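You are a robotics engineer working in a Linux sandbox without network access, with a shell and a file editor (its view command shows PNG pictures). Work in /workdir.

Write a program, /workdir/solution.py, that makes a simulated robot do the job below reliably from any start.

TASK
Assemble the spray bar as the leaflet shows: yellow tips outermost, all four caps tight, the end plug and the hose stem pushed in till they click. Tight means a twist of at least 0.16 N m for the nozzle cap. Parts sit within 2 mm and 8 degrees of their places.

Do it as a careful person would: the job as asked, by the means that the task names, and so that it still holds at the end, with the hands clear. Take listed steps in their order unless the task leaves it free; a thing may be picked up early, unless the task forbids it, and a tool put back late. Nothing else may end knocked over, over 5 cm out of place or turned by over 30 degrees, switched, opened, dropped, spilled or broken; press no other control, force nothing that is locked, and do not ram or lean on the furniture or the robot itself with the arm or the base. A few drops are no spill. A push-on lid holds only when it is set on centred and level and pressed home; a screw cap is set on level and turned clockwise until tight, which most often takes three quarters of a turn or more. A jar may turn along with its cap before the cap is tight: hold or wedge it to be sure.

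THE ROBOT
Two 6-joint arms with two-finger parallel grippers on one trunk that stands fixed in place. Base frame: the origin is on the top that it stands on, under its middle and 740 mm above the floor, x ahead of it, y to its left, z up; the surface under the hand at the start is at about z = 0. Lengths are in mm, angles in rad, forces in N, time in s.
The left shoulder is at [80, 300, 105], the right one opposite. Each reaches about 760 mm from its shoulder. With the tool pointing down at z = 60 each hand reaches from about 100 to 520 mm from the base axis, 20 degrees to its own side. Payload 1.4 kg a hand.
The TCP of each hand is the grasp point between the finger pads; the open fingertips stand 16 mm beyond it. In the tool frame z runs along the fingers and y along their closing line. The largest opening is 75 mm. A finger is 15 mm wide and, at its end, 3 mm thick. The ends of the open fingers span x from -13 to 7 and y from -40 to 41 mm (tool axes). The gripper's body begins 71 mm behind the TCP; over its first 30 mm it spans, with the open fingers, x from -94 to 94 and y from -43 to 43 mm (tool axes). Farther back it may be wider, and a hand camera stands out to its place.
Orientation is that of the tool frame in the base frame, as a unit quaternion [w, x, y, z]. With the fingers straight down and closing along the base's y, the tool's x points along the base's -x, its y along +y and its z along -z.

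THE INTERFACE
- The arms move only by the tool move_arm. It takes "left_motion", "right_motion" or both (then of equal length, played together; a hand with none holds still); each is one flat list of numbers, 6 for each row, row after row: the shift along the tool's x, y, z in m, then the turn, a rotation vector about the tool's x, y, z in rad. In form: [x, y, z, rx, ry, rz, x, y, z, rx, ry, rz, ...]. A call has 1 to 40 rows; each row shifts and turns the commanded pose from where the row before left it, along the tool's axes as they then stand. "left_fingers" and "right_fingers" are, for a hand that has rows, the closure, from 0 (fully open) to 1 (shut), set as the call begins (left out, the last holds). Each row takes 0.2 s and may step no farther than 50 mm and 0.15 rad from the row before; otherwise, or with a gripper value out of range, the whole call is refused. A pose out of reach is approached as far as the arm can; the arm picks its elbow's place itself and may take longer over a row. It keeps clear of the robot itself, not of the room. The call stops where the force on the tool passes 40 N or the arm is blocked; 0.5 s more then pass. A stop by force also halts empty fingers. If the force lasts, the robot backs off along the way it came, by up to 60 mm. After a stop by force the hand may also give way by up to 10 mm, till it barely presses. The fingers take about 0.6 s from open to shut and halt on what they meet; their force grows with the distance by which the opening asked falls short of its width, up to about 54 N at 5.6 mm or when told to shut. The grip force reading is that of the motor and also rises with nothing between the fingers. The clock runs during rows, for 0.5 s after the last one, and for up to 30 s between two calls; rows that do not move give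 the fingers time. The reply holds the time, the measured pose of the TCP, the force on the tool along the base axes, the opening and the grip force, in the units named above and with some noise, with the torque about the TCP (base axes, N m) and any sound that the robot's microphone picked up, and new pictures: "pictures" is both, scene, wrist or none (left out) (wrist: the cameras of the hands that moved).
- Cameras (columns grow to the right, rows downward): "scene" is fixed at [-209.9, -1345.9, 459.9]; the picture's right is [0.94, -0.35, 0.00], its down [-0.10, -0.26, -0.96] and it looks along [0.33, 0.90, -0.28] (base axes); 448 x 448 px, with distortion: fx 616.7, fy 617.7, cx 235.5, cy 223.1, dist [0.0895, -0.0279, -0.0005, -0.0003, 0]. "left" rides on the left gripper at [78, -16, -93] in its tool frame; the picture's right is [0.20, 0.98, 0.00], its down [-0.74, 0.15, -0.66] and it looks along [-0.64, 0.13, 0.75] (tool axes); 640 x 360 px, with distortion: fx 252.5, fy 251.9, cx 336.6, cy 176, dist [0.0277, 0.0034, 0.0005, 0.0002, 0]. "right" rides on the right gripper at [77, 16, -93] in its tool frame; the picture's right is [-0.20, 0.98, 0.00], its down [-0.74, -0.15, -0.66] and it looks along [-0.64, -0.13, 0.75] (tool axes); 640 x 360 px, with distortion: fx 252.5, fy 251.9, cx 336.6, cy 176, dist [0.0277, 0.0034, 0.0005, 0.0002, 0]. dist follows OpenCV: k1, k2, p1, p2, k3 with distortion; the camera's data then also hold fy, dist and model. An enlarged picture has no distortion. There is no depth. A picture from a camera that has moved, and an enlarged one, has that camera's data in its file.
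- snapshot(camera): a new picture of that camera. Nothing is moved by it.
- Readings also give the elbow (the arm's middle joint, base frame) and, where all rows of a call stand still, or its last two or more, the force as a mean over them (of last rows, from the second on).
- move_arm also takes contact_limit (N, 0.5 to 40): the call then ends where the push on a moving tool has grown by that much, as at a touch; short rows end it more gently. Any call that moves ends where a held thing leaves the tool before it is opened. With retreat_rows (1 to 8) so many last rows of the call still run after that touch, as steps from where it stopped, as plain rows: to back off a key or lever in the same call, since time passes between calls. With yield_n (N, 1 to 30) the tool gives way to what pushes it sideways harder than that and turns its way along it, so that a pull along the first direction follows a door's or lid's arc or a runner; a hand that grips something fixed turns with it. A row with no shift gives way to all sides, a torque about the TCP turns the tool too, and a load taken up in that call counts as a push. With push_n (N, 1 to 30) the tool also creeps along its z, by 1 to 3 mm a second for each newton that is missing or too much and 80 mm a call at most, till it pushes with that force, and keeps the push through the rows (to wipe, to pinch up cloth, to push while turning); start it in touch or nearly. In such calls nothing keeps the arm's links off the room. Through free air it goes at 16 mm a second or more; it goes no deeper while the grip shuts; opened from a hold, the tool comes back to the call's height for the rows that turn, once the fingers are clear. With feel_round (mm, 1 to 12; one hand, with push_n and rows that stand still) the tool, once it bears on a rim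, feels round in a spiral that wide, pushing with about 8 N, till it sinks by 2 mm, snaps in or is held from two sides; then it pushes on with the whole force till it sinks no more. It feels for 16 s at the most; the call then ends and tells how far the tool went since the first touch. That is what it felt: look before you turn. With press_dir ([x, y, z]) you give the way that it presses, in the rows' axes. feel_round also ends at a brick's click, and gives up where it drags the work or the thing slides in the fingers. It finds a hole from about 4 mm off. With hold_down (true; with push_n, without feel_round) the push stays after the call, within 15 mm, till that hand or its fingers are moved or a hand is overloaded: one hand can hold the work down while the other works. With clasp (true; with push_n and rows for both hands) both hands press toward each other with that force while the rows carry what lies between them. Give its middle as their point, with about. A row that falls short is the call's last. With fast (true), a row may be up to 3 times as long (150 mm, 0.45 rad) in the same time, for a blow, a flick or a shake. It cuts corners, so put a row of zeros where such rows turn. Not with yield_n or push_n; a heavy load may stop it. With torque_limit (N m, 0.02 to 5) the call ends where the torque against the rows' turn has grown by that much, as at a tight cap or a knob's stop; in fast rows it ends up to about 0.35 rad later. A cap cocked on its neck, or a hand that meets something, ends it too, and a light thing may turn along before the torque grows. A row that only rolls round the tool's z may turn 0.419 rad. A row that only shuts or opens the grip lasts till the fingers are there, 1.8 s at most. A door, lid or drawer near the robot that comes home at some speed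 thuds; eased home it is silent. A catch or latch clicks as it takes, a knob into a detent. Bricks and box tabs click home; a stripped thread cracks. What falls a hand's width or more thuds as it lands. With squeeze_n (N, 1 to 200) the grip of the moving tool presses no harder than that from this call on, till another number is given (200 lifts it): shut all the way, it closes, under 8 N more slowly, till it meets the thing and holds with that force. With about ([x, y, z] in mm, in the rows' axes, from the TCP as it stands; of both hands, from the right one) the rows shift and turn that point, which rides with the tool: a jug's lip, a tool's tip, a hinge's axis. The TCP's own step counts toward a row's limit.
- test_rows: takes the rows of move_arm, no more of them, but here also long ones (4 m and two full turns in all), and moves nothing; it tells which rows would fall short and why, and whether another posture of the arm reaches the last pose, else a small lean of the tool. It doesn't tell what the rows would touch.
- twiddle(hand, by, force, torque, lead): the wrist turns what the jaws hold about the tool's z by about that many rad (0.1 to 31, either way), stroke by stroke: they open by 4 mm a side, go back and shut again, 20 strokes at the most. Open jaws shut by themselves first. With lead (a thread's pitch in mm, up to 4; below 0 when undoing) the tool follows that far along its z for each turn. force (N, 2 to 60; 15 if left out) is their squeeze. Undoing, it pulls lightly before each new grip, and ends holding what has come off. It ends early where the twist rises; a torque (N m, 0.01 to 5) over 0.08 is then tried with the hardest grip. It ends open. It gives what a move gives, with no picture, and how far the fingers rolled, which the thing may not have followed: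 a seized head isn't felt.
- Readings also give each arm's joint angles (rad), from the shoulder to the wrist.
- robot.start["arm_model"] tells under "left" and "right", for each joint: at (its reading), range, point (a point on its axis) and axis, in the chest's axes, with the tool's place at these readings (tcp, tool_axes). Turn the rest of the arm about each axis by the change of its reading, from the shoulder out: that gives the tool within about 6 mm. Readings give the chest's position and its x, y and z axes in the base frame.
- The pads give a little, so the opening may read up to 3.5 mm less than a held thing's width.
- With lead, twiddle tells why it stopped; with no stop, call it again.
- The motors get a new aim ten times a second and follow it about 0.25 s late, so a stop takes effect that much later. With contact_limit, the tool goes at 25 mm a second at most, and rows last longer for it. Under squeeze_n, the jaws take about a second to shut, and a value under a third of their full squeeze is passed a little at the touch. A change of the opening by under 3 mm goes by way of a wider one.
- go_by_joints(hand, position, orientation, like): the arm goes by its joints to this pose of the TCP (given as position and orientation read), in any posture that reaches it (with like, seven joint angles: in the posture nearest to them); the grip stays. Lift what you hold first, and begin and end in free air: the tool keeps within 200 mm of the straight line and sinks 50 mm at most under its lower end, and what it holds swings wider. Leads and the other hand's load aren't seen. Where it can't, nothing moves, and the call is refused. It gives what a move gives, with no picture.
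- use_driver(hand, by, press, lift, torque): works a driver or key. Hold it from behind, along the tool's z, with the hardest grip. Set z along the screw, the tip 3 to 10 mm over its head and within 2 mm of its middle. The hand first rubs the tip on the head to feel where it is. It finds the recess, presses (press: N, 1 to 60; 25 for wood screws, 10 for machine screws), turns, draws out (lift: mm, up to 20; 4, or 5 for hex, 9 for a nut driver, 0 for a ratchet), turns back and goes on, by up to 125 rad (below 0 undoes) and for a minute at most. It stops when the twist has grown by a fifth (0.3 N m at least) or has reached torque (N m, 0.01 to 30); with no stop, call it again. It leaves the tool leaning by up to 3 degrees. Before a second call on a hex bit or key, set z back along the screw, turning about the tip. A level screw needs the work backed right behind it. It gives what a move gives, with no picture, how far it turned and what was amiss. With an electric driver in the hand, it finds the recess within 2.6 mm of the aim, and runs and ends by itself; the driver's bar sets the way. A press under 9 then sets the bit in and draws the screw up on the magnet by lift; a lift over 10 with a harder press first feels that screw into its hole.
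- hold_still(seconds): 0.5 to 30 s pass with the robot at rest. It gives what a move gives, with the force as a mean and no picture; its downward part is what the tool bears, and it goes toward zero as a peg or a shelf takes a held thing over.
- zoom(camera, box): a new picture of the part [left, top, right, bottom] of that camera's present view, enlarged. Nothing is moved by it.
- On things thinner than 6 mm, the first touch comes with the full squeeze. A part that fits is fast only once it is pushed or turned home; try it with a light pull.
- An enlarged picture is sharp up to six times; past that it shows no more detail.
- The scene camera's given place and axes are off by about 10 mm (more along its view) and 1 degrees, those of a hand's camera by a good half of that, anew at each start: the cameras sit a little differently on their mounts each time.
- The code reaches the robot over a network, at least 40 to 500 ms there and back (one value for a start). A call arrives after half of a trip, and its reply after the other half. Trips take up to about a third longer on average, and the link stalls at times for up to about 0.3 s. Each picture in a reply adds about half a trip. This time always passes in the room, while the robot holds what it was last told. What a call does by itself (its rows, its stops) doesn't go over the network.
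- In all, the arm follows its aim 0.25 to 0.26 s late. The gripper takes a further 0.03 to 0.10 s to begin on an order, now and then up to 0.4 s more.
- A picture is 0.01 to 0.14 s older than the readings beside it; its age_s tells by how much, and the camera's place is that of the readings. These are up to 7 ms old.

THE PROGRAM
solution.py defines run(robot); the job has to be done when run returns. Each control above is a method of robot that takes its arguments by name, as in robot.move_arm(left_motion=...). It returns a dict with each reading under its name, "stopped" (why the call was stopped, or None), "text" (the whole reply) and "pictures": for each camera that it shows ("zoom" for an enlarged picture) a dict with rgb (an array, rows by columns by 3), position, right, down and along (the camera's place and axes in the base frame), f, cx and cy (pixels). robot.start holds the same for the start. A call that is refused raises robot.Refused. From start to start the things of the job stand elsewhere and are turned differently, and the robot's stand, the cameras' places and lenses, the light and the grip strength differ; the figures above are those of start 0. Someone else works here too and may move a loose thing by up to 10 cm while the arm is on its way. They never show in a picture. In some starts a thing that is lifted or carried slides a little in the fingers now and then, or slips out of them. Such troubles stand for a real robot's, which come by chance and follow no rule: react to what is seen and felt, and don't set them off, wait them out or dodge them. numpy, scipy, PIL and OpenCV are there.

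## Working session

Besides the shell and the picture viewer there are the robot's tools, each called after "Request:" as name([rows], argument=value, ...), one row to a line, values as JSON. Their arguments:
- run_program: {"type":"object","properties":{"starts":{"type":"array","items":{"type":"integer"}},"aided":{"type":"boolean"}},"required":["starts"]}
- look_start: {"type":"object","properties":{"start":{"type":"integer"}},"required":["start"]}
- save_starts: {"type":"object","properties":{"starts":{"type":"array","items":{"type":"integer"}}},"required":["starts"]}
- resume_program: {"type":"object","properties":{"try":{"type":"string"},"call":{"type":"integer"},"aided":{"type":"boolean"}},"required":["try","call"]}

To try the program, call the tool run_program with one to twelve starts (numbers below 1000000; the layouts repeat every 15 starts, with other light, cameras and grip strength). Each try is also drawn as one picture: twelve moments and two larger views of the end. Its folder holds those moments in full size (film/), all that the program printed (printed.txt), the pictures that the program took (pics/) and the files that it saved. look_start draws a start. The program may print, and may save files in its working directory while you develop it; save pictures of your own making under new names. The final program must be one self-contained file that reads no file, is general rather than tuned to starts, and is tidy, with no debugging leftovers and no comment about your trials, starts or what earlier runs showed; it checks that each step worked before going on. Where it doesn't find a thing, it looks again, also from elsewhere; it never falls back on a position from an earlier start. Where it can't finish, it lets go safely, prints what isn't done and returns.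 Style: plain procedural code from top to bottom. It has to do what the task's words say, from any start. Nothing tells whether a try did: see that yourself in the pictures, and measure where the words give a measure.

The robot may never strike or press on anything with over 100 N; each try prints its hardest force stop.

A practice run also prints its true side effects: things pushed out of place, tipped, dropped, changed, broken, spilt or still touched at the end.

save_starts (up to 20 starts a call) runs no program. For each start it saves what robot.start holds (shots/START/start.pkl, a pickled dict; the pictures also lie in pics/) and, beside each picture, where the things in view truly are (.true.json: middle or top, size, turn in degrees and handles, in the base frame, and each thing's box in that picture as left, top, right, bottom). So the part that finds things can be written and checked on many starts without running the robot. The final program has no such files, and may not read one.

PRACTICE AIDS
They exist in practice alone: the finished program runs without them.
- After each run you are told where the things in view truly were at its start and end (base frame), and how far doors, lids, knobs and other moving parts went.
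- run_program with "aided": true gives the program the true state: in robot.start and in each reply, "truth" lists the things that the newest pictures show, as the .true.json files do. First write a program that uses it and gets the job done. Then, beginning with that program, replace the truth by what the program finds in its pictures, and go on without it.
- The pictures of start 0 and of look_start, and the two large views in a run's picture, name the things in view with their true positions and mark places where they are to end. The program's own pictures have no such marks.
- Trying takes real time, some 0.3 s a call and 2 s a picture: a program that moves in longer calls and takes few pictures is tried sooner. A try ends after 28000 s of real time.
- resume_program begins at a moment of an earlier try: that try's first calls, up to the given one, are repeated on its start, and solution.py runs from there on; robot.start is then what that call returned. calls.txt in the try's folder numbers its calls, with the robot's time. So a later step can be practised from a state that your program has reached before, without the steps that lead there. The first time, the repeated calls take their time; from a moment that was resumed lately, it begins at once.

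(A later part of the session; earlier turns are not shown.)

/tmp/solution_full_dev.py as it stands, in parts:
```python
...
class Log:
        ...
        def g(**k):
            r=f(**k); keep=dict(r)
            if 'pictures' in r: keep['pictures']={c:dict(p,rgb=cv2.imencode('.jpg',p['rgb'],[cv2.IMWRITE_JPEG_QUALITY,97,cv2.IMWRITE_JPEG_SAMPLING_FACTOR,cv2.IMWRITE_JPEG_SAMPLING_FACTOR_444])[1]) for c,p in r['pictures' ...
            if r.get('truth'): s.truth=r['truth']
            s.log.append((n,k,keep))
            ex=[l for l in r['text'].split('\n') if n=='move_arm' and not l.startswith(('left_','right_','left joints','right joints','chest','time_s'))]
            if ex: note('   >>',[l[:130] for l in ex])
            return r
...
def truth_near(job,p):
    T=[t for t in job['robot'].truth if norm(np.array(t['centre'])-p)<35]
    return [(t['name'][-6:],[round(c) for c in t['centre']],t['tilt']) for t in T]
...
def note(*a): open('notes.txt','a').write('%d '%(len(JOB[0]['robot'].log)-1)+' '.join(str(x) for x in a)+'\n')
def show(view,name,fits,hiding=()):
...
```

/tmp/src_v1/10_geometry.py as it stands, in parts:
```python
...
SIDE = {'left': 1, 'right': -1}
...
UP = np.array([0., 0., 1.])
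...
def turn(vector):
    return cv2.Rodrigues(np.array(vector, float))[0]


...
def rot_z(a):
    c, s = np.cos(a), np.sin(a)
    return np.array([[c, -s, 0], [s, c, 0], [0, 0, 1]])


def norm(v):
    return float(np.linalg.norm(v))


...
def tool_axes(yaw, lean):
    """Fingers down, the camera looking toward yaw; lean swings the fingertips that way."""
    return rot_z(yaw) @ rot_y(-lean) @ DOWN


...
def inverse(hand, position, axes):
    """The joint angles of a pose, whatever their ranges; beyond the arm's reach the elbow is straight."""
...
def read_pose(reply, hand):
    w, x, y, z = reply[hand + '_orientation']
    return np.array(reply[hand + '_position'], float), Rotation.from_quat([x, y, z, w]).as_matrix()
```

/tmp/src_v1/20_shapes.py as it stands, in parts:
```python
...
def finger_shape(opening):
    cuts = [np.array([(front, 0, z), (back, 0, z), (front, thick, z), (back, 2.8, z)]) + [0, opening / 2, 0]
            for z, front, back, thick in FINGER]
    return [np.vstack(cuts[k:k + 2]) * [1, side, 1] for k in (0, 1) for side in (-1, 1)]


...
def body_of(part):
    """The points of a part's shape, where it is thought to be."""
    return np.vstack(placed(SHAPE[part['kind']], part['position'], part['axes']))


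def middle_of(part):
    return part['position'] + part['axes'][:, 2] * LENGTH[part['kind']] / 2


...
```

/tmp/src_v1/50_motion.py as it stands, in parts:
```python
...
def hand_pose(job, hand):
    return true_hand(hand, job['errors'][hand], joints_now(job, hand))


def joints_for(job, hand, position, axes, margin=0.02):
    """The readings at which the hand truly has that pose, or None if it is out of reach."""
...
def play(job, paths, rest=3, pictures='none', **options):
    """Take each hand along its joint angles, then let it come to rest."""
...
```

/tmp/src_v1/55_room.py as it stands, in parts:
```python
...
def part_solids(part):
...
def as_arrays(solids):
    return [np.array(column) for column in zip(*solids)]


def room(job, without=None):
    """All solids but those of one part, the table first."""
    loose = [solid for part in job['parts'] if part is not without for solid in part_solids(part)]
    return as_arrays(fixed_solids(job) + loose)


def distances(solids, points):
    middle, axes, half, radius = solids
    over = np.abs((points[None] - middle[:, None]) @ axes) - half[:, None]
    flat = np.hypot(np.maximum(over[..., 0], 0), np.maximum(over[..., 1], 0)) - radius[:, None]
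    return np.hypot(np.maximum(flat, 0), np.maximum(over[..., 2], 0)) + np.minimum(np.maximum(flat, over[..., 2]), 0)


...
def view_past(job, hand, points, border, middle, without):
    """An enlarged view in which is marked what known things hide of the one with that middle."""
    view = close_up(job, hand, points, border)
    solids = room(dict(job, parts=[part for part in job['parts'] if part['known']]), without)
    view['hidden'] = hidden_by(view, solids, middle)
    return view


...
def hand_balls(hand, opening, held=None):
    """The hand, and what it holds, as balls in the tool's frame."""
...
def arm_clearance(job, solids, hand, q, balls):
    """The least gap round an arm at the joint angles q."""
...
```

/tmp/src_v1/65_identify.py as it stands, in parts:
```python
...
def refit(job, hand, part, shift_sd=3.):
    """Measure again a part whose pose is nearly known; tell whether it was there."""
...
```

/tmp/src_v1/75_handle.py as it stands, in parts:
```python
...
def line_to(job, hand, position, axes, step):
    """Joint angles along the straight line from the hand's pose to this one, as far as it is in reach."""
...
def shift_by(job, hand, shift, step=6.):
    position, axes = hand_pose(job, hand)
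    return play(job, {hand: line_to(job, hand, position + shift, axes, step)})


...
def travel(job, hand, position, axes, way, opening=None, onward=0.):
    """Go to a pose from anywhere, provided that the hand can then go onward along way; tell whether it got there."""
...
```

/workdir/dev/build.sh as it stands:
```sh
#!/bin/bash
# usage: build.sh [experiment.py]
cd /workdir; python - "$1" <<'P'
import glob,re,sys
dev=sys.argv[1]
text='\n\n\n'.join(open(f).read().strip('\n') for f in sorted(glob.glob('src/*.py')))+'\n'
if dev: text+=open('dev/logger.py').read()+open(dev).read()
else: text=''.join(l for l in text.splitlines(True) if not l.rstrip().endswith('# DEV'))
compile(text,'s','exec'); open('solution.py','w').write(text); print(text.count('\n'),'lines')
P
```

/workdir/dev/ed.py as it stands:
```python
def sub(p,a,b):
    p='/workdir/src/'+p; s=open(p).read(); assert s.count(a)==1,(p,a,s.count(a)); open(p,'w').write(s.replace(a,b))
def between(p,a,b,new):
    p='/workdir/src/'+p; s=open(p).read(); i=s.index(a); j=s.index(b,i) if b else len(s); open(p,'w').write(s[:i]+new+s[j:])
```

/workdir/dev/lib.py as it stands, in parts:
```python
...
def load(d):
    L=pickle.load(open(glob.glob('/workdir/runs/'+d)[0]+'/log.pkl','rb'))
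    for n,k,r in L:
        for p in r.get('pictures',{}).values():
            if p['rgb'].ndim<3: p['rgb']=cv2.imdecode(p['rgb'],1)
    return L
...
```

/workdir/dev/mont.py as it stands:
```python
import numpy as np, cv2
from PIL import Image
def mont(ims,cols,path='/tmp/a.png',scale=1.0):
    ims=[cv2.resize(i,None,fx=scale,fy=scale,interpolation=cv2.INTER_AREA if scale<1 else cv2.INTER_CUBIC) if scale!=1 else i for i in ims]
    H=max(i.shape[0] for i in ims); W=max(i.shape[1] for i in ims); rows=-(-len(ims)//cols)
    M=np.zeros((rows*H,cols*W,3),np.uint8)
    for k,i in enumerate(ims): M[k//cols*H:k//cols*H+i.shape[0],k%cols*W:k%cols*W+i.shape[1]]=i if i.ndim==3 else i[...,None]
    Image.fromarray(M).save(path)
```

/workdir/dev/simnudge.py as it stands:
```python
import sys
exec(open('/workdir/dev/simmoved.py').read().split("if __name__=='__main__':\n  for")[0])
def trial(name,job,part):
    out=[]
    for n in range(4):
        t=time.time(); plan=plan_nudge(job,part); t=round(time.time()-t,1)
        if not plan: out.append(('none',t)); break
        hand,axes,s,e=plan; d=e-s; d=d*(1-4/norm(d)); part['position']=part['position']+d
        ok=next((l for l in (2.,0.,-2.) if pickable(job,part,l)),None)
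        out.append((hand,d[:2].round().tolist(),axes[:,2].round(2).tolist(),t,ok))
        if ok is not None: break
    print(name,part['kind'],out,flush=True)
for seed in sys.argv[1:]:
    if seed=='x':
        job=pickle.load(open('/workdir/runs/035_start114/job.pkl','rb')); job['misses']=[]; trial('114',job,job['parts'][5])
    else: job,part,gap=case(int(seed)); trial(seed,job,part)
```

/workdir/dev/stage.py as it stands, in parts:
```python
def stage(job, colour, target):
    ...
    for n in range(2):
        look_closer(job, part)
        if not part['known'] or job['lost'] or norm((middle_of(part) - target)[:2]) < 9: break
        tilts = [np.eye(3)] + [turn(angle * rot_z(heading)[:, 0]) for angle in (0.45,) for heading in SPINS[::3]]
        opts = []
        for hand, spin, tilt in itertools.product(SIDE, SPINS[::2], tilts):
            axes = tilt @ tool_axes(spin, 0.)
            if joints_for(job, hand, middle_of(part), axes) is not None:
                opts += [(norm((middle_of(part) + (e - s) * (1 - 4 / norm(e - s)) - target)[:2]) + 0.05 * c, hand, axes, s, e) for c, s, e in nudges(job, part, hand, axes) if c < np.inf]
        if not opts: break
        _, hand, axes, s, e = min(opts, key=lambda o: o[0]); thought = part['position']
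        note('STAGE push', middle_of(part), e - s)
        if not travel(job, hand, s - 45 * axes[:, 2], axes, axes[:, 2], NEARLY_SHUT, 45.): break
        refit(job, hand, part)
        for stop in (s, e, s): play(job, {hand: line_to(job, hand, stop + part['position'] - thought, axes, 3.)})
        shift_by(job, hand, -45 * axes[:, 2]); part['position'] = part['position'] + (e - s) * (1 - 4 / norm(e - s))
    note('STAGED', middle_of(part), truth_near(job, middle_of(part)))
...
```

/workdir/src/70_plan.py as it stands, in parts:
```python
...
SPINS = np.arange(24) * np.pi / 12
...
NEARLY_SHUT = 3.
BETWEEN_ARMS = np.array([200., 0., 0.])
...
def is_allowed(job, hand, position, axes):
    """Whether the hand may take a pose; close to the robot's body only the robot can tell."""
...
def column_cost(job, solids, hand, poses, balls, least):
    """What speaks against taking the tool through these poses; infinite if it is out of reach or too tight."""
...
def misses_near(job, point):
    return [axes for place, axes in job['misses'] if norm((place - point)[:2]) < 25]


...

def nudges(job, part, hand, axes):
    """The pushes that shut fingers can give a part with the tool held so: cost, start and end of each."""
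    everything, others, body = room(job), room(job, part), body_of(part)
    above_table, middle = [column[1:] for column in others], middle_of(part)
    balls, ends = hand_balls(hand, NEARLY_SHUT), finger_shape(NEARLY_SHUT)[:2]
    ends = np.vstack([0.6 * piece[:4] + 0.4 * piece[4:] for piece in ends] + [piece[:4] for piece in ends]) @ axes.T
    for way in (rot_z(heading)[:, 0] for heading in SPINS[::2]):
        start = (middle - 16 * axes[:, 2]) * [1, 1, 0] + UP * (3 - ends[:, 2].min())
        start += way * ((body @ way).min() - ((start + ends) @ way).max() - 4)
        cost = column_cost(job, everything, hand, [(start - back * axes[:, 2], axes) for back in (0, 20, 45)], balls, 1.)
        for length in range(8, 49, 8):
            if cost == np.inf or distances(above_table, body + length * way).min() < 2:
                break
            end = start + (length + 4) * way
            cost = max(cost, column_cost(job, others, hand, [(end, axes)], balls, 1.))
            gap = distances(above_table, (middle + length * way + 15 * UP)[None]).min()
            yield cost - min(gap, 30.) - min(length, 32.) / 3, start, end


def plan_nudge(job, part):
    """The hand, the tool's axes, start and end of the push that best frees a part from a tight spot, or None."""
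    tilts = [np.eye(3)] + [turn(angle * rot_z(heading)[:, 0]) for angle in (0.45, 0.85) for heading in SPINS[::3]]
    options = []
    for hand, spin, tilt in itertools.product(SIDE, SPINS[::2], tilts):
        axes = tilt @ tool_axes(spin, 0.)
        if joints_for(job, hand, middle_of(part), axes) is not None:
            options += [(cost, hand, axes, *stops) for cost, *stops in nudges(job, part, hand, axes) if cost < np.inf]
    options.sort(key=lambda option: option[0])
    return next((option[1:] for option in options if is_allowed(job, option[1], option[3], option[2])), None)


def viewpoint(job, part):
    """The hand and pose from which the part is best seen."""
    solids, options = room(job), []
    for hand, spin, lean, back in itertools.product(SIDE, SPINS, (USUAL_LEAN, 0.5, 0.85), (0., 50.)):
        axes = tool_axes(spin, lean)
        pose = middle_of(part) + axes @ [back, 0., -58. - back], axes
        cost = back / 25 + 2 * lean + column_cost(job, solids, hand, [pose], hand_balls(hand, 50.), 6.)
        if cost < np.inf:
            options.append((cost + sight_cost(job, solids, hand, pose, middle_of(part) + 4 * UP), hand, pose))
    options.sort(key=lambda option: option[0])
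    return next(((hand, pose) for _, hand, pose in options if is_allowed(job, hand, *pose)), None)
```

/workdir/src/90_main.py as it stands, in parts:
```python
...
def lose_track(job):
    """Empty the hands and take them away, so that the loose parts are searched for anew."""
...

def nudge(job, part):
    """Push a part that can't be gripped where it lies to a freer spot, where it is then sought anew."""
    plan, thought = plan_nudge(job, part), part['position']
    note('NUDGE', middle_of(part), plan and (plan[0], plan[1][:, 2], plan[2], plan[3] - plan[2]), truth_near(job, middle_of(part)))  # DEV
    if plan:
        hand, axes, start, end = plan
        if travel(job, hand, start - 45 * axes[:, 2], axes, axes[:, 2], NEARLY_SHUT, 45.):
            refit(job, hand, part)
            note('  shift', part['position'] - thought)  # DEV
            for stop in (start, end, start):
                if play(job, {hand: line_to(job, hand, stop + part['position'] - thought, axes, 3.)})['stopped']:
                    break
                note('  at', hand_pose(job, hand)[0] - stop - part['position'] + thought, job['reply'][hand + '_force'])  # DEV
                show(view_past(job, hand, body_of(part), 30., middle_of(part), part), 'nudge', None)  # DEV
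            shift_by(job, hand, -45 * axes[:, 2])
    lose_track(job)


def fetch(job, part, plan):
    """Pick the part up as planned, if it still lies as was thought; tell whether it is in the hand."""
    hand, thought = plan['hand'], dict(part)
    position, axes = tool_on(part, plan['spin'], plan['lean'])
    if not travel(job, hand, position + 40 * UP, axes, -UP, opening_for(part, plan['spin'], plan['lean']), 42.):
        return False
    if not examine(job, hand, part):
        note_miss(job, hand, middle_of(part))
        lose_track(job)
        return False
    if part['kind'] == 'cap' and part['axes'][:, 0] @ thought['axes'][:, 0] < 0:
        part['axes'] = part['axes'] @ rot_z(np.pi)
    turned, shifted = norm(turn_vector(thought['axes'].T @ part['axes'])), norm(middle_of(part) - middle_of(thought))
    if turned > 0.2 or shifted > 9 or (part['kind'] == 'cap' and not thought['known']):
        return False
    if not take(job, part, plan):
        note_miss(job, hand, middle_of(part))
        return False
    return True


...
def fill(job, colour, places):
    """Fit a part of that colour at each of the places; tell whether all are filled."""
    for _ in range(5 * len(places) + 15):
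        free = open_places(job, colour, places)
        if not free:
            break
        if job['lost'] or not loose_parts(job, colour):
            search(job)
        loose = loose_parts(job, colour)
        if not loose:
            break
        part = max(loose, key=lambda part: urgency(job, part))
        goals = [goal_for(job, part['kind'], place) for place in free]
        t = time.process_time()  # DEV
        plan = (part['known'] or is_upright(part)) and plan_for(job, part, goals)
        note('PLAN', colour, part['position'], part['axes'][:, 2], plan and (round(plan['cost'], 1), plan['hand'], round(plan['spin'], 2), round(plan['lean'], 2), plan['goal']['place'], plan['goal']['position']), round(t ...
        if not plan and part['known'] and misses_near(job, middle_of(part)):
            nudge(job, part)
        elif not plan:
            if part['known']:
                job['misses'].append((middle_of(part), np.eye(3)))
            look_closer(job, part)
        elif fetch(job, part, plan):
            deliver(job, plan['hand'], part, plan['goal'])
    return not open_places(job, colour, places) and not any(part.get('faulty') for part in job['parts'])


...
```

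```bash
cd /workdir; for s in 115 116 117 118; do echo "== $s"; cat runs/037_start$s/printed.txt | head -5; grep -h -E "STAGE|NUDGE|shift|  at \[|FILLED|PLAN|LOST|MISS|>>" runs/037_start$s/notes.txt | cut -c1-215 | head -42; done
```

```text
== 115
23 STAGE orange 0.8872748630776024
41 STAGE push [308.1 232.5   9.8] [ 45. -26.   0.]
51 STAGE push [347.3 213.1  10.1] [  0. -12.   0.]
58 STAGED [347.4 203.9  10.6] [('d plug', [344, 214, 10], 90)]
58 LOST None
79 PLAN orange [327.8 213.5   9. ] [1. 0. 0.] False 0.0
82 PLAN orange [362.  202.4   9.5] [-0.9  0.5  0. ] None 3.3
159 PLAN orange [361.7 202.5   9.4] [-0.9  0.5  0. ] (41.7, 'right', 5.76, 1.26, None, array([113.5, -60. ,   9.9])) 39.9
164 PLAN orange [333.1 202.3   2.6] [0.2 1.  0. ] (3.1, 'left', 0.0, 0.99, 'orange', array([344.6, 190.4,  40. ])) 1.3
227 PLAN orange [360.9 203.    9.3] [-0.9  0.5  0. ] (29.3, 'right', 5.76, 1.46, None, array([138.2,  45.7,   9.9])) 35.6
231 MISS
231 LOST None
252 PLAN orange [326.7 215.1   9.7] [1. 0. 0.] False 0.0
325 PLAN orange [361.7 202.7   9.7] [-0.9  0.5  0. ] (43.0, 'right', 5.76, 1.26, None, array([113.5, -60. ,   9.9])) 34.3
330 MISS
330 LOST None
352 PLAN orange [328.5 210.4   4. ] [1. 0. 0.] False 0.0
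355 PLAN orange [361.9 202.3   9.4] [-0.9  0.5  0. ] None 3.9
355 NUDGE [347.7 210.7   9.5] ('left', array([-0. , -0.4, -0.9]), array([379.1, 217.6,  20.7]), array([-52.,   0.,   0.])) [('d plug', [344, 214, 10], 90)]
359   shift [-0.9 -0.5 -0.5]
360   at [-0.4  0.6 -0.1] [0.4, 0.4, 1.0]
362   at [ 1.7 -1.8 -3.1] [2.0, 0.1, 0.0]
364   at [-1.1 -0.2  1.9] [-1.4, 0.0, 0.3]
366 LOST None
387 PLAN orange [295.6 202.    9. ] [1. 0. 0.] False 0.0
390 PLAN orange [330.1 193.6   9.6] [-0.9  0.4  0. ] (3.4, 'left', 3.14, -1.21, 'orange', array([344.6, 190.4,  40. ])) 1.0
408    >> ['heard: snap']
412 FILLED orange True
416 STAGE blue 1.6917265867905316
434 STAGE push [ 341.2 -172.6    9.4] [ 0. 44.  0.]
444 STAGED [ 342.3 -136.5    9.8] [('e stem', [340, -136, 10], 90)]
444 LOST None
465 PLAN blue [ 319.3 -137.7    6.8] [1. 0. 0.] False 0.0
468 PLAN blue [ 367.6 -139.3   10. ] [-1.   0.1  0. ] None 3.8
471 PLAN blue [ 367.6 -139.3    9.7] [-1.   0.1 -0. ] None 3.6
471 NUDGE [ 342.3 -136.1    9.7] ('right', array([ 0. ,  0.4, -0.9]), array([ 301.1, -143. ,   20.7]), array([44.,  0.,  0.])) [('e stem', [340, -136, 10], 90)]
474   shift [ 2.1 -1.5 -0.9]
475   at [ 1.7 -1.6 -0.9] [-1.2, -0.1, 2.0]
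477   at [-9.   1.9 -1.4] [-1.4, 1.0, 0.6]
479   at [ 7.9 -1.2 -1.4] [2.4, -0.4, -1.2]
481 LOST None
502 PLAN blue [ 342.1 -136.8    8.5] [1. 0. 0.] False 0.0
== 116
23 STAGE orange 4.325016832672077
43 STAGE push [288.1 510.8   9.6] [20.  0.  0.]
53 STAGE push [299.  513.2   9.4] [ 14.  -24.2   0. ]
60 STAGED [311.9 490.7   9.8] [('d plug', [310, 492, 10], 90)]
60 LOST None
81 PLAN orange [285.3 494.8  11.5] [1. 0. 0.] False 0.0
164 PLAN orange [305.3 476.5   9.2] [-0.1  1.   0. ] (14.8, 'left', 2.62, -1.87, None, array([401.8, 165.7,   9.9])) 33.7
216 PLAN orange [302.1 521.1   9.4] [ 0.1 -1.   0. ] (14.1, 'left', 3.67, -2.01, None, array([401.8, 165.7,   9.9])) 38.8
268 PLAN orange [303.3 476.3   8.8] [-0.1  1.  -0. ] (9.7, 'left', 6.02, 1.48, 'orange', array([333.1, 493.4,  40. ])) 32.2
285    >> ['heard: snap']
289 FILLED orange True
292 STAGE blue 0.7971180258022239
310 STAGE push [367.8 140.7   8.4] [-45.  26.   0.]
323 STAGE push [337.6 163.8   8.9] [-6.  10.4  0. ]
332 STAGED [330.5 172.5   8.3] [('e stem', [342, 166, 10], 90)]
332 LOST None
353 PLAN blue [305.2 164.2  11. ] [1. 0. 0.] False 0.0
356 PLAN blue [315.6 151.5   8.6] [ 0.7  0.7 -0. ] None 5.6
359 PLAN blue [315.8 151.4   9.1] [ 0.7  0.7 -0. ] None 5.7
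359 NUDGE [334.7 168.5   8.9] ('right', array([ 0. ,  0.8, -0.7]), array([300.1, 136.5,  18.4]), array([45., 26.,  0.])) [('e stem', [342, 166, 10], 90)]
363   shift [-1.1  2.   0.5]
364   at [1.  0.2 0.7] [-1.3, -1.4, -0.5]
366   at [-0.9  1.7  0.6] [-2.2, -1.0, 0.4]
368   at [ 2.5  0.4 -2.9] [2.6, 1.8, -1.3]
370 LOST None
391 PLAN blue [342.7 193.1   7.6] [1. 0. 0.] False 0.0
394 PLAN blue [351.1 179.2   8.9] [ 0.7  0.7 -0. ] (8.7, 'left', 0.26, 1.72, 'blue', array([333. , 186.6,  40. ])) 2.8
411    >> ['heard: snap']
415 FILLED blue True
== 117
23 STAGE orange 1.0617298394978296
41 STAGE push [314.6 332.1  10. ] [ 45. -26.   0.]
51 STAGED [343.3 299.6   9.8] [('d plug', [334, 307, 10], 90)]
51 LOST None
72 PLAN orange [328.2 303.3   9. ] [1. 0. 0.] False 0.0
75 PLAN orange [352.2 285.2  10. ] [-0.5  0.9  0. ] (4.5, 'left', 0.0, 0.98, 'orange', array([351.2, 286.4,  40. ])) 0.5
92    >> ['heard: snap']
96 FILLED orange True
100 STAGE blue 1.4041524894687745
118 STAGE push [313.6 -60.3  11. ] [38.1 22.   0. ]
128 STAGE push [336.5 -42.4  11.2] [17.3 10.   0. ]
135 STAGED [352.1 -35.3   9.3] [('e stem', [333, -33, 10], 90)]
135 LOST None
156 PLAN blue [314.9 -39.1  10.1] [1. 0. 0.] False 0.0
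159 PLAN blue [319.1 -22.7  10.7] [ 0.8 -0.5  0. ] None 4.2
162 PLAN blue [319.  -22.5  11. ] [ 0.8 -0.5  0. ] None 3.8
162 NUDGE [340.4 -36.4  11.1] ('right', array([ 0. ,  0.8, -0.7]), array([297.4, -48.4,  16.8]), array([52.,  0.,  0.])) [('e stem', [333, -33, 10], 90)]
165   shift [ 1.  -0.6 -1.3]
166   at [-0.1  0.2 -0.8] [0.7, -1.9, 0.5]
168   at [-5.4  2.  -0.6] [-2.6, -0.6, 0.8]
170   at [13.1 -0.9 -0.3] [1.9, -0.7, 0.8]
172 LOST None
193 PLAN blue [344.8 -31.7  12.5] [1. 0. 0.] False 0.0
196 PLAN blue [342.4 -17.8  11. ] [ 0.9 -0.4 -0. ] (7.6, 'right', 0.0, 1.28, None, array([357.2, -77.9,   9.9])) 12.7
211 PLAN blue [357.8 -77.1  14.1] [ 0.5 -0.9  0. ] (1.5, 'right', 3.14, -1.42, 'blue', array([348.8, -20.4,  40. ])) 0.3
228    >> ['heard: snap']
229    >> ['heard: pop']
230    >> ['heard: snap']
234 FILLED blue True
== 118
23 STAGE orange 1.828824481290238
43 STAGE push [303.7  41.6   9.3] [ 31.2 -18.    0. ]
54 STAGE push [322.1  19.5   8.4] [ 24.2 -14.    0. ]
61 STAGED [342.1   6.7   7.7] [('filter', [320, -4, 15], 0), ('d plug', [332, 7, 10], 90)]
61 LOST None
82 PLAN orange [312.4  15.4  11.9] [1. 0. 0.] False 0.0
121 PLAN orange [340.2  -8.9   8.4] [-0.4  0.9  0. ] (25.5, 'right', 5.76, 1.12, None, array([266.5, 140. ,   9.9])) 26.3
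124 MISS
124 LOST None
145 PLAN orange [313.8  14.2   9.9] [1. 0. 0.] False 0.0
180 PLAN orange [340.2  -8.9   8.5] [-0.4  0.9  0. ] (27.6, 'right', 5.76, 1.27, None, array([266.5, 140. ,   9.9])) 34.4
183 MISS
183 LOST None
204 PLAN orange [314.3  14.   10.2] [1. 0. 0.] False 0.0
422 PLAN orange [340.1  -8.9   8.3] [-0.4  0.9  0. ] (30.9, 'right', 5.76, 1.27, None, array([266.5, 140. ,   9.9])) 71.3
457 PLAN orange [339.7   0.8   1.7] [-0.4  0.9  0. ] (24.9, 'left', 2.62, -1.21, None, array([266.5, 140. ,   9.9])) 35.5
460 PLAN orange [341.7  -9.3   9.1] [-0.4  0.9  0. ] None 6.0
460 NUDGE [335.2   5.9   9.5] ('right', array([ 0.3, -0.3, -0.9]), array([316.3,  34.9,  20.5]), array([ 14. , -24.2,   0. ])) [('filter', [320, -4, 15], 0), ('d plug', [332, 7, 10], 90)]
465   shift [-3.   1.9  1. ]
466   at [ 0.8 -0.4 -0.8] [0.0, 1.5, 0.6]
468   at [ 0.3  0.9 -1.3] [0.4, 2.9, -0.5]
470   at [ 2.8 -1.6  4.4] [-0.9, -1.8, -0.9]
472 LOST None
533 FILLED orange False
536 STAGE blue 0.6791477512833756
556 STAGE push [ 377.3 -352.1    8. ] [-38.1  22.    0. ]
566 STAGE push [ 354.2 -334.9    8.6] [-17.3  10.    0. ]
573 STAGED [ 341.  -327.7    7.8] [('e stem', [343, -332, 10], 90)]
573 LOST None
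634 PLAN blue [ 319.7 -331.6    8.7] [1. 0. 0.] False 0.0
637 PLAN blue [ 350.1 -352.6    8.7] [-0.2  1.  -0. ] (10.0, 'right', 0.0, 1.92, 'blue', array([ 342.7, -311.5,   40. ])) 0.5
651 MISS
658 PLAN blue [ 345.  -379.4    7.7] [ 1. -0.  0.] (4.0, 'right', 0.0, 1.47, 'blue', array([ 342.7, -311.5,   40. ])) 0.8
678    >> ['heard: snap']
682 FILLED blue True
```

```bash
cd /workdir; cat > /tmp/e1.py <<'P'
exec(open('dev/ed.py').read())
between('70_plan.py','def nudges','def viewpoint','''def nudges(job, part, hand, axes):
    """The pushes to a freer spot that shut fingers can give a part with the tool held so: cost, start and end."""
    everything, others, body = room(job), room(job, part), body_of(part)
    above_table, middle, balls = [column[1:] for column in others], middle_of(part), hand_balls(hand, NEARLY_SHUT)
    tips = np.vstack([piece[:4] + share * (piece[4:] - piece[:4])
                      for piece in finger_shape(NEARLY_SHUT)[:2] for share in (0, 0.4)]) @ axes.T

    def gap_after(push):
        return min(40., distances(above_table, (middle + push + 15 * UP)[None]).min())

    for way in (rot_z(heading)[:, 0] for heading in SPINS[::2]):
        start = (middle - 16 * axes[:, 2]) * [1, 1, 0] + UP * (3 - tips[:, 2].min())
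        start += way * ((body @ way).min() - ((start + tips) @ way).max() - 4)
        cost = column_cost(job, everything, hand, [(start - back * axes[:, 2], axes) for back in (0, 20, 45)], balls, 1.)
        for length in range(8, 49, 8):
            if cost == np.inf or distances(above_table, body + length * way).min() < 2:
                break
            end, gain = start + (length + 4) * way, gap_after(length * way) - gap_after(0.)
            cost = max(cost, column_cost(job, others, hand, [(end, axes)], balls, 1.))
            if gain > 2 and cost < np.inf:
                yield cost - gain - min(length, 32.) / 3 + norm(middle + length * way - BETWEEN_ARMS) / 10, start, end


def plan_nudge(job, part):
    """The hand, the tool's axes, start and end of the push that best frees a part from a tight spot, or None."""
    tilts = [np.eye(3)] + [turn(angle * rot_z(heading)[:, 0]) for angle in (0.45, 0.85) for heading in SPINS[::3]]
    options = []
    for hand, spin, tilt in itertools.product(SIDE, SPINS[::2], tilts):
        axes = tilt @ tool_axes(spin, 0.)
        if joints_for(job, hand, middle_of(part), axes) is not None:
            options += [(cost, hand, axes, start, end) for cost, start, end in nudges(job, part, hand, axes)]
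    options.sort(key=lambda option: option[0])
    return next(((hand, axes, start, end) for _, hand, axes, start, end in options
                 if is_allowed(job, hand, start, axes)), None)


''')
between('90_main.py','def nudge','def fetch','''def nudge(job, part):
    """Push a part out of a tight spot, after which it is sought anew; tell whether there was a way to push it."""
    plan, thought = plan_nudge(job, part), part['position']
    note('NUDGE', middle_of(part), plan and (plan[0], plan[1][:, 2], plan[2], plan[3] - plan[2]), truth_near(job, middle_of(part)))  # DEV
    if plan is None:
        return False
    hand, axes, start, end = plan
    if not travel(job, hand, start - 45 * axes[:, 2], axes, axes[:, 2], NEARLY_SHUT, 45.):
        return False
    refit(job, hand, part)
    note('  shift', part['position'] - thought)  # DEV
    for stop in (start, end, start):
        if play(job, {hand: line_to(job, hand, stop + part['position'] - thought, axes, 3.)})['stopped']:
            break
        note('  at', hand_pose(job, hand)[0] - stop - part['position'] + thought, job['reply'][hand + '_force'])  # DEV
        show(view_past(job, hand, body_of(part), 30., middle_of(part), part), 'nudge', None)  # DEV
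    shift_by(job, hand, -45 * axes[:, 2])
    lose_track(job)
    return True


''')
sub('90_main.py','''        if not plan and part['known'] and misses_near(job, middle_of(part)):
            nudge(job, part)
        elif not plan:
''','''        awkward = part['known'] and (not plan or plan['cost'] > 20)
        if awkward and misses_near(job, middle_of(part)) and nudge(job, part):
            continue
        if not plan:
''')
P
python /tmp/e1.py
(python dev/simnudge.py x 56 89 106 208 217 223 329 342 > /tmp/n0.txt & python dev/simnudge.py 501 580 722 729 1043 1063 1134 1177 1199 > /tmp/n1.txt; wait); cat /tmp/n0.txt /tmp/n1.txt; python dev/m.py 3 037_start115:nudge 037_start117:nudge
```

```text
114 tip [('left', [24.0, 42.0], [0.31, -0.31, -0.9], 13.9, 2.0)]
56 plug [('left', [21.0, -12.0], [-0.0, -0.75, -0.66], 9.6, 2.0)]
89 tip [('none', 10.1)]
106 cap [('left', [20.0, -35.0], [-0.31, -0.31, -0.9], 9.1, 2.0)]
208 stem [('right', [14.0, -8.0], [0.43, -0.0, -0.9], 11.8, None), ('right', [48.0, 0.0], [0.0, 0.75, -0.66], 12.9, 2.0)]
217 tip [('none', 5.6)]
223 tip [('left', [-12.0, -21.0], [-0.0, -0.43, -0.9], 7.6, None), ('left', [0.0, -48.0], [-0.31, -0.31, -0.9], 8.6, 2.0)]
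329 stem [('right', [-42.0, 24.0], [0.53, 0.53, -0.66], 12.6, 2.0)]
342 stem [('right', [-40.0, 0.0], [0.0, 0.75, -0.66], 12.9, 2.0)]
501 tip [('left', [48.0, 0.0], [-0.0, -0.43, -0.9], 5.2, 2.0)]
580 cap [('none', 10.2)]
722 filter [('left', [-20.0, 35.0], [-0.0, -0.43, -0.9], 14.4, 2.0)]
729 tip [('right', [28.0, 16.0], [0.0, 0.75, -0.66], 10.2, 2.0)]
1043 tip [('none', 7.9)]
1063 filter [('right', [-48.0, 0.0], [0.53, 0.53, -0.66], 11.4, 2.0)]
1134 cap [('left', [0.0, -48.0], [-0.43, 0.0, -0.9], 7.2, 2.0)]
1177 plug [('left', [-42.0, 24.0], [-0.0, -0.75, -0.66], 16.4, 2.0)]
1199 filter [('none', 4.6)]
9
```

View /tmp/m.png

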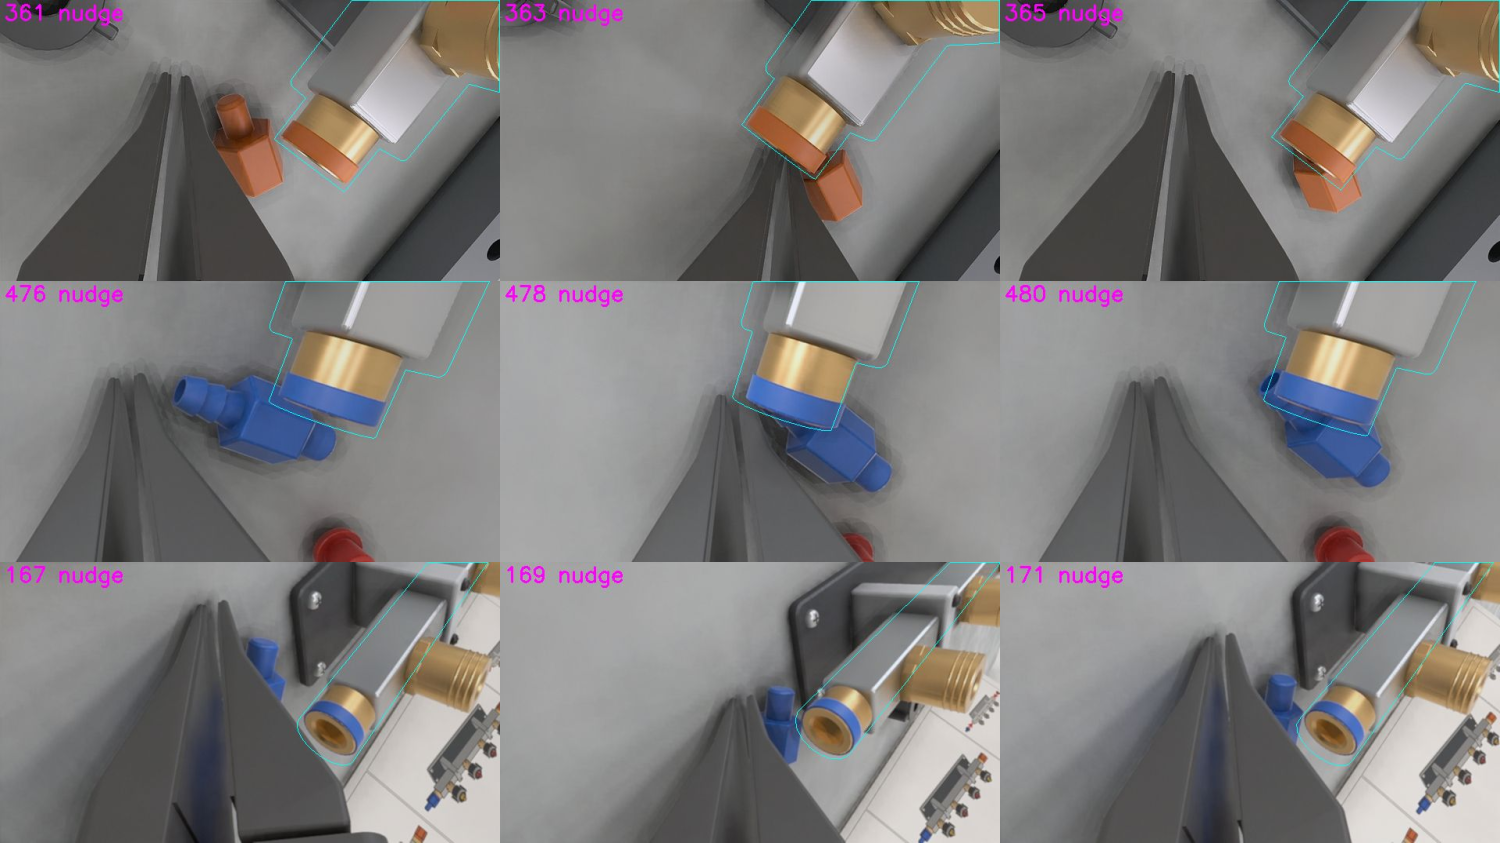

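```bash
cd /workdir; sed -i "s/for c, s, e in nudges(job, part, hand, axes) if c < np.inf/for c, s, e in any_nudges(job, part, hand, axes)/" dev/stage.py; python - <<'P'
import re
src=open('/workdir/src/70_plan.py').read()
f=src[src.index('def nudges'):src.index('def plan_nudge')].replace('def nudges','def any_nudges').replace('gain > 2 and ','').replace('yield cost - gain - min(length, 32.) / 3 + norm(middle + length * way - BETWEEN_ARMS) / 10','yield cost')
open('/workdir/dev/stage.py','a').write('\n\n'+f)
P
dev/build.sh dev/stage.py
```

```text
2337 lines
```

Request:
run_program(starts=[118,119,120], aided=true)

```text
start 118: the program ran to its end; ended at 689 s after 211 calls; force stops 0; side effects: none; picture: runs/038_start118/film.png
truly, at the start (base frame, mm): tip filter middle [249.0, 230.0, 15.0], turned 128.0 degrees; spray tip middle [250.0, 34.0, 11.0], turned 143.0 degrees; spray tip middle [283.0, -90.0, 11.0], turned 69.0 degrees; tip filter middle [280.0, -203.0, 15.0], turned -91.0 degrees; spray tip middle [165.0, -345.0, 11.0], turned -158.0 degrees; tip filter middle [313.0, 11.0, 15.0], turned 157.0 degrees; spray tip middle [441.0, -335.0, 11.0], turned 58.0 degrees; nozzle cap middle [320.0, 151.0, 11.0], turned 48.0 degrees; nozzle cap middle [369.0, 31.0, 11.0], turned -109.0 degrees; nozzle cap middle [278.0, -397.0, 11.0], turned -99.0 degrees; nozzle cap middle [127.0, -531.0, 11.0], turned 147.0 degrees; end plug middle [416.0, 160.0, 10.0], turned -79.0 degrees; hose stem middle [413.0, -416.0, 10.0], turned 135.0 degrees; spray bar leaflet middle [579.0, -75.0, 133.0], turned -94.0 degrees
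truly, at the end (base frame, mm): tip filter middle [249.0, 230.0, 15.0], turned 128.0 degrees; spray tip middle [300.0, -16.0, 8.0], turned -76.0 degrees; tip filter middle [318.0, -131.0, 21.0], turned -137.0 degrees; spray tip middle [283.0, -90.0, 11.0], turned 69.0 degrees; tip filter middle [280.0, -203.0, 15.0], turned -91.0 degrees; spray tip middle [165.0, -345.0, 11.0], turned -158.0 degrees; tip filter middle [313.0, 11.0, 15.0], turned 157.0 degrees; spray tip middle [441.0, -335.0, 11.0], turned 58.0 degrees; nozzle cap middle [320.0, 151.0, 11.0], turned 48.0 degrees; nozzle cap middle [278.0, -397.0, 11.0], turned -99.0 degrees; nozzle cap middle [127.0, -531.0, 11.0], turned 147.0 degrees; end plug middle [340.0, 10.0, 40.0], turned 0.0 degrees; hose stem middle [340.0, -339.0, 40.0], turned 0.0 degrees; spray bar leaflet middle [579.0, -75.0, 133.0], turned -94.0 degrees

start 119: the program ran to its end; ended at 630 s after 205 calls; force stops 0; side effects: none; picture: runs/038_start119/film.png
truly, at the start (base frame, mm): tip filter middle [274.0, -138.0, 15.0], turned 85.0 degrees; spray tip middle [293.0, -267.0, 11.0], turned 64.0 degrees; tip filter middle [415.0, -338.0, 15.0], turned -112.0 degrees; spray tip middle [473.0, -197.0, 11.0], turned -117.0 degrees; tip filter middle [406.0, -11.0, 15.0], turned -160.0 degrees; spray tip middle [195.0, -565.0, 11.0], turned -14.0 degrees; tip filter middle [412.0, -192.0, 15.0], turned 108.0 degrees; spray tip middle [396.0, -381.0, 11.0], turned 156.0 degrees; nozzle cap middle [452.0, -77.0, 11.0], turned -89.0 degrees; nozzle cap middle [240.0, 111.0, 11.0], turned 146.0 degrees; nozzle cap middle [171.0, -479.0, 11.0], turned -6.0 degrees; nozzle cap middle [392.0, -465.0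, 11.0], turned -16.0 degrees; end plug middle [423.0, 66.0, 10.0], turned -146.0 degrees; hose stem middle [351.0, -547.0, 10.0], turned 124.0 degrees; spray bar leaflet middle [604.0, -208.0, 133.0], turned -90.0 degrees
truly, at the end (base frame, mm): tip filter middle [274.0, -138.0, 15.0], turned 85.0 degrees; spray tip middle [293.0, -267.0, 11.0], turned 64.0 degrees; tip filter middle [415.0, -338.0, 15.0], turned -112.0 degrees; spray tip middle [473.0, -197.0, 11.0], turned -117.0 degrees; tip filter middle [406.0, -11.0, 15.0], turned -160.0 degrees; spray tip middle [195.0, -565.0, 11.0], turned -14.0 degrees; tip filter middle [412.0, -192.0, 15.0], turned 108.0 degrees; spray tip middle [396.0, -381.0, 11.0], turned 156.0 degrees; nozzle cap middle [452.0, -77.0, 11.0], turned -89.0 degrees; nozzle cap middle [240.0, 111.0, 11.0], turned 146.0 degrees; nozzle cap middle [171.0, -479.0, 11.0], turned -6.0 degrees; nozzle cap middle [392.0, -465.0, 11.0], turned -16.0 degrees; end plug middle [340.0, -40.0, 40.0], turned 179.0 degrees; hose stem middle [340.0, -389.0, 40.0], turned 180.0 degrees; spray bar leaflet middle [604.0, -208.0, 133.0], turned -90.0 degrees

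start 120: the program ran to its end; ended at 820 s after 288 calls; force stops 0; side effects: none; picture: runs/038_start120/film.png
truly, at the start (base frame, mm): tip filter middle [416.0, 106.0, 15.0], turned 86.0 degrees; spray tip middle [258.0, -244.0, 8.0], turned 47.0 degrees; tip filter middle [301.0, -49.0, 15.0], turned -117.0 degrees; tip filter middle [432.0, -108.0, 15.0], turned -137.0 degrees; spray tip middle [368.0, -427.0, 11.0], turned 80.0 degrees; tip filter middle [275.0, 15.0, 15.0], turned 47.0 degrees; spray tip middle [259.0, -181.0, 11.0], turned 159.0 degrees; nozzle cap middle [301.0, 205.0, 11.0], turned 19.0 degrees; nozzle cap middle [119.0, -164.0, 11.0], turned 180.0 degrees; nozzle cap middle [163.0, -314.0, 11.0], turned 174.0 degrees; nozzle cap middle [180.0, -172.0, 11.0], turned 14.0 degrees; end plug middle [263.0, 126.0, 10.0], turned -76.0 degrees; hose stem middle [364.0, -552.0, 10.0], turned 170.0 degrees; spray bar leaflet middle [603.0, -139.0, 133.0], turned -86.0 degrees
truly, at the end (base frame, mm): tip filter middle [416.0, 106.0, 15.0], turned 86.0 degrees; spray tip middle [258.0, -244.0, 8.0], turned 47.0 degrees; tip filter middle [301.0, -49.0, 15.0], turned -117.0 degrees; tip filter middle [432.0, -108.0, 15.0], turned -137.0 degrees; spray tip middle [368.0, -427.0, 11.0], turned 80.0 degrees; tip filter middle [275.0, 15.0, 15.0], turned 47.0 degrees; spray tip middle [259.0, -181.0, 11.0], turned 159.0 degrees; nozzle cap middle [301.0, 205.0, 11.0], turned 19.0 degrees; nozzle cap middle [119.0, -164.0, 11.0], turned 180.0 degrees; nozzle cap middle [163.0, -314.0, 11.0], turned 174.0 degrees; nozzle cap middle [180.0, -172.0, 11.0], turned 14.0 degrees; end plug middle [340.0, -40.0, 40.0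], turned 180.0 degrees; hose stem middle [340.0, -389.0, 40.0], turned 0.0 degrees; spray bar leaflet middle [603.0, -139.0, 133.0], turned -86.0 degrees
```

```bash
cd /workdir; for s in 118 119 120; do echo "== $s"; cat runs/038_start$s/printed.txt | head -5; grep -h -E "STAGE|NUDGE|shift|FILLED|PLAN|LOST|MISS|>>" runs/038_start$s/notes.txt | cut -c1-200 | head -26; done
cat > /tmp/t2.py <<'P'
exec(open('/workdir/dev/lib.py').read())
L=pickle.load(open('/workdir/runs/038_start118/log.pkl','rb')); last=None
for i,(n,k,r) in enumerate(L):
    T=sorted(tuple(round(c) for c in t['centre']) for t in r.get('truth',[]) if t['name']=='spray tip' and 230<t['centre'][0]<330 and -40<t['centre'][1]<60)
    if T and T!=last: print(i,n,T); last=T
for i,(n,k,r) in enumerate(L):
    for h in SIDE:
        p=r.get(h+'_position')
        if p is not None and n=='move_arm' and np.hypot(p[0]-265,p[1]-20)<75 and p[2]<90: print(i,h,np.round(p))
P
python /tmp/t2.py
```

```text
== 118
23 STAGE orange 3.0043315417573977
41 STAGE push [309.6  34.3   9.2] [20.  0.  0.]
51 STAGE push [317.5  33.5   9.7] [12.  0.  0.]
58 STAGED [325.7  31.9   7.8] [('filter', [313, 11, 15], 0), ('d plug', [316, 34, 10], 90)]
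58 LOST None
79 PLAN orange [301.5  37.4  10.6] [1. 0. 0.] False 0.0
82 PLAN orange [305.3  21.8   9.6] [ 0.7  0.7 -0. ] (4.6, 'left', 2.88, -1.44, 'orange', array([341.2,  -5.1,  40. ])) 0.8
100    >> ['heard: snap']
104 FILLED orange True
108 STAGE blue 0.8151709171284907
126 STAGE push [ 375.9 -351.7    7.9] [-38.1  22.    0. ]
136 STAGE push [ 352.5 -337.2    8.7] [-10.   17.3   0. ]
143 STAGED [ 344.3 -323.1    8.9] [('e stem', [344, -331, 10], 90)]
143 LOST None
164 PLAN blue [ 321.4 -331.7    8.7] [1. 0. 0.] False 0.0
167 PLAN blue [ 352.1 -352.     8.6] [-0.2  1.  -0. ] (9.8, 'right', 0.0, 1.92, 'blue', array([ 342.8, -311.9,   40. ])) 0.6
181 MISS
188 PLAN blue [ 344.9 -379.6    8.9] [ 1. -0.  0.] (3.8, 'right', 0.0, 1.46, 'blue', array([ 342.8, -311.9,   40. ])) 0.5
207    >> ['heard: snap']
211 FILLED blue True
== 119
23 STAGE orange 0.8224662346597131
43 STAGE push [330.8  -1.6  12.5] [  0. -44.   0.]
53 STAGED [330.7 -39.5  13.2] [('d plug', [338, -36, 10], 90)]
53 LOST None
74 PLAN orange [310.8 -36.4  10.6] [1. 0. 0.] False 0.0
77 PLAN orange [348.4 -36.4   8.5] [-1.  0.  0.] None 3.9
81 PLAN orange [347.5 -39.7  12.5] [-1. -0. -0.] None 3.8
81 NUDGE [331.  -40.2  12.4] ('left', array([-0. , -0.8, -0.7]), array([366.8, -28.2,  18.4]), array([-52.,   0.,   0.])) [('d plug', [338, -36, 10], 90)]
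84   shift [-3.2  0.3  0.1]
91 LOST None
112 PLAN orange [277.3 -40.3  10.4] [1. 0. 0.] False 0.0
115 PLAN orange [313.7 -46.4   9.2] [-0.9  0.3  0. ] (3.0, 'left', 3.14, -1.21, 'orange', array([333.7, -56.3,  40. ])) 1.3
132    >> ['heard: snap']
136 FILLED orange True
140 STAGE blue 0.995573237686612
159 MISS
159 LOST None
160 STAGED [ 298.6 -404.8   10.4] []
160 LOST None
180 PLAN blue [ 252.  -488.2   11.1] [1. 0. 0.] False 0.0
183 PLAN blue [ 261.9 -506.    10.8] [ 0.7  0.7 -0. ] (2.0, 'right', 3.14, -1.43, 'blue', array([ 334.6, -363.1,   40. ])) 0.7
201    >> ['heard: snap']
205 FILLED blue True
== 120
23 STAGE orange 1.0550549659523534
41 STAGE push [349.9   2.8  10.3] [  0. -44.   0.]
51 STAGED [350.1 -35.4  10.4] [('d plug', [341, -37, 10], 90)]
51 LOST None
72 PLAN orange [329.8 -34.8   8.8] [1. 0. 0.] False 0.0
75 PLAN orange [366.2 -37.5   9.9] [-1.   0.1  0. ] None 3.3
78 PLAN orange [366.1 -37.6   9.7] [-1.   0.1  0. ] None 2.8
78 NUDGE [349.7 -35.9   9.8] ('left', array([-0. , -0.8, -0.7]), array([317. , -23.9,  18.7]), array([52.,  0.,  0.])) [('d plug', [341, -37, 10], 90)]
81   shift [ 0.2 -3.4  0. ]
88 LOST None
109 PLAN orange [374.3 -34.    8.8] [1. 0. 0.] False 0.0
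112 PLAN orange [409.7 -29.9   9.2] [-1.  -0.1  0. ] (3.4, 'left', 3.4, -1.4, 'orange', array([349.3, -53.5,  40. ])) 0.7
131    >> ['heard: snap']
133    >> ['heard: pop']
147    >> ['heard: snap']
151 FILLED orange True
155 STAGE blue 1.3067213955638477
173 STAGE push [ 317.5 -402.    11.1] [45. 26.  0.]
183 STAGE push [ 340.7 -390.7   11.4] [14.  24.2  0. ]
190 STAGED [ 353.1 -370.5   11.3] [('e stem', [336, -378, 10], 90)]
190 LOST None
211 PLAN blue [ 319.1 -377.3    9.9] [1. 0. 0.] False 0.0
245 PLAN blue [ 331.2 -392.8   11.2] [ 0.7  0.7 -0. ] (9.0, 'right', 6.02, 2.28, None, array([ 450. , -285.5,    9.9])) 12.7
262 PLAN blue [ 451.5 -285.3   16.3] [-0.  1. -0.] (2.1, 'right', 2.88, -1.42, 'blue', array([ 351.6, -360.3,   40. ])) 0.6
265 PLAN blue [ 445.5 -291.3    9.5] [-0.  1. -0.] (1.8, 'right', 3.14, -1.43, 'blue', array([ 351.6, -360.3,   40. ])) 0.4
284    >> ['heard: snap']
0 start [(250, 34, 11)]
43 move_arm [(300, -16, 8)]
34 left [318.  54.  51.]
35 left [316.  54.  26.]
36 left [316.  54.  17.]
37 left [319.  52.  19.]
38 left [317.  56.  50.]
40 left [302.  48.  74.]
43 left [262.  59.  59.]
45 left [276.  44.  17.]
46 left [296.  44.  18.]
47 left [278.  44.  16.]
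48 left [262.  60.  53.]
50 left [325.  46.  75.]
53 left [271.  58.  58.]
55 left [283.  42.  16.]
56 left [293.  41.  16.]
57 left [286.  42.  16.]
58 left [270.  56.  54.]
81 left [314.  51.  70.]
84 left [327.  50.  60.]
86 left [327.  49.  38.]
88 left [327.  48.  19.]
90 left [327.  48.  18.]
91 left [326.  50.  56.]
```

```bash
cd /workdir; cat > /tmp/t2.py <<'P'
exec(open('/workdir/dev/lib.py').read())
L=pickle.load(open('/workdir/runs/038_start118/log.pkl','rb')); job=pickle.load(open('/workdir/runs/038_start118/job.pkl','rb'))
print('seen at old spot:',[i for i,(n,k,r) in enumerate(L) if any(t['name']=='spray tip' and norm(np.array(t['centre'])-[250,34,11])<3 for t in r.get('truth',[]))][-8:])
tip=dict(kind='tip',position=np.array([250.,34,0]),axes=np.eye(3),known=True); S=as_arrays(part_solids(tip))
prev=L[0][2]
for i,(n,k,r) in enumerate(L[:45]):
    if n!='move_arm': continue
    for h in SIDE:
        if h+'_motion' in k and i>19:
            p,R=read_pose(prev,h); g=[]
            for row in np.reshape(k[h+'_motion'],(-1,6)):
                for _ in range(4):
                    p=p+R@row[:3]*250; R=R@turn(row[3:]/4)
                    g.append(arm_clearance(job,S,h,inverse(h,p,R),hand_balls(h,max(prev[h+'_width'],r[h+'_width']))))
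            print(i,h,round(min(g),1),np.round(r[h+'_position']))
    prev=r
P
python /tmp/t2.py
```

```text
seen at old spot: [35, 36, 37, 38, 39, 40, 41, 42]
20 left 40.0 [248. 532. 199.]
20 right 40.0 [ 251. -534.  200.]
22 left 40.0 [404. 171.  71.]
25 left 40.0 [410. 174.  60.]
27 left 40.0 [409. 173.  40.]
29 left 40.0 [408. 174.  20.]
31 left 40.0 [408. 173.  18.]
32 left 40.0 [407. 174.  58.]
34 left 40.0 [318.  54.  51.]
35 left 31.0 [316.  54.  26.]
36 left 23.2 [316.  54.  17.]
37 left 21.3 [319.  52.  19.]
38 left 24.1 [317.  56.  50.]
40 left 35.9 [302.  48.  74.]
43 left 27.2 [262.  59.  59.]
```

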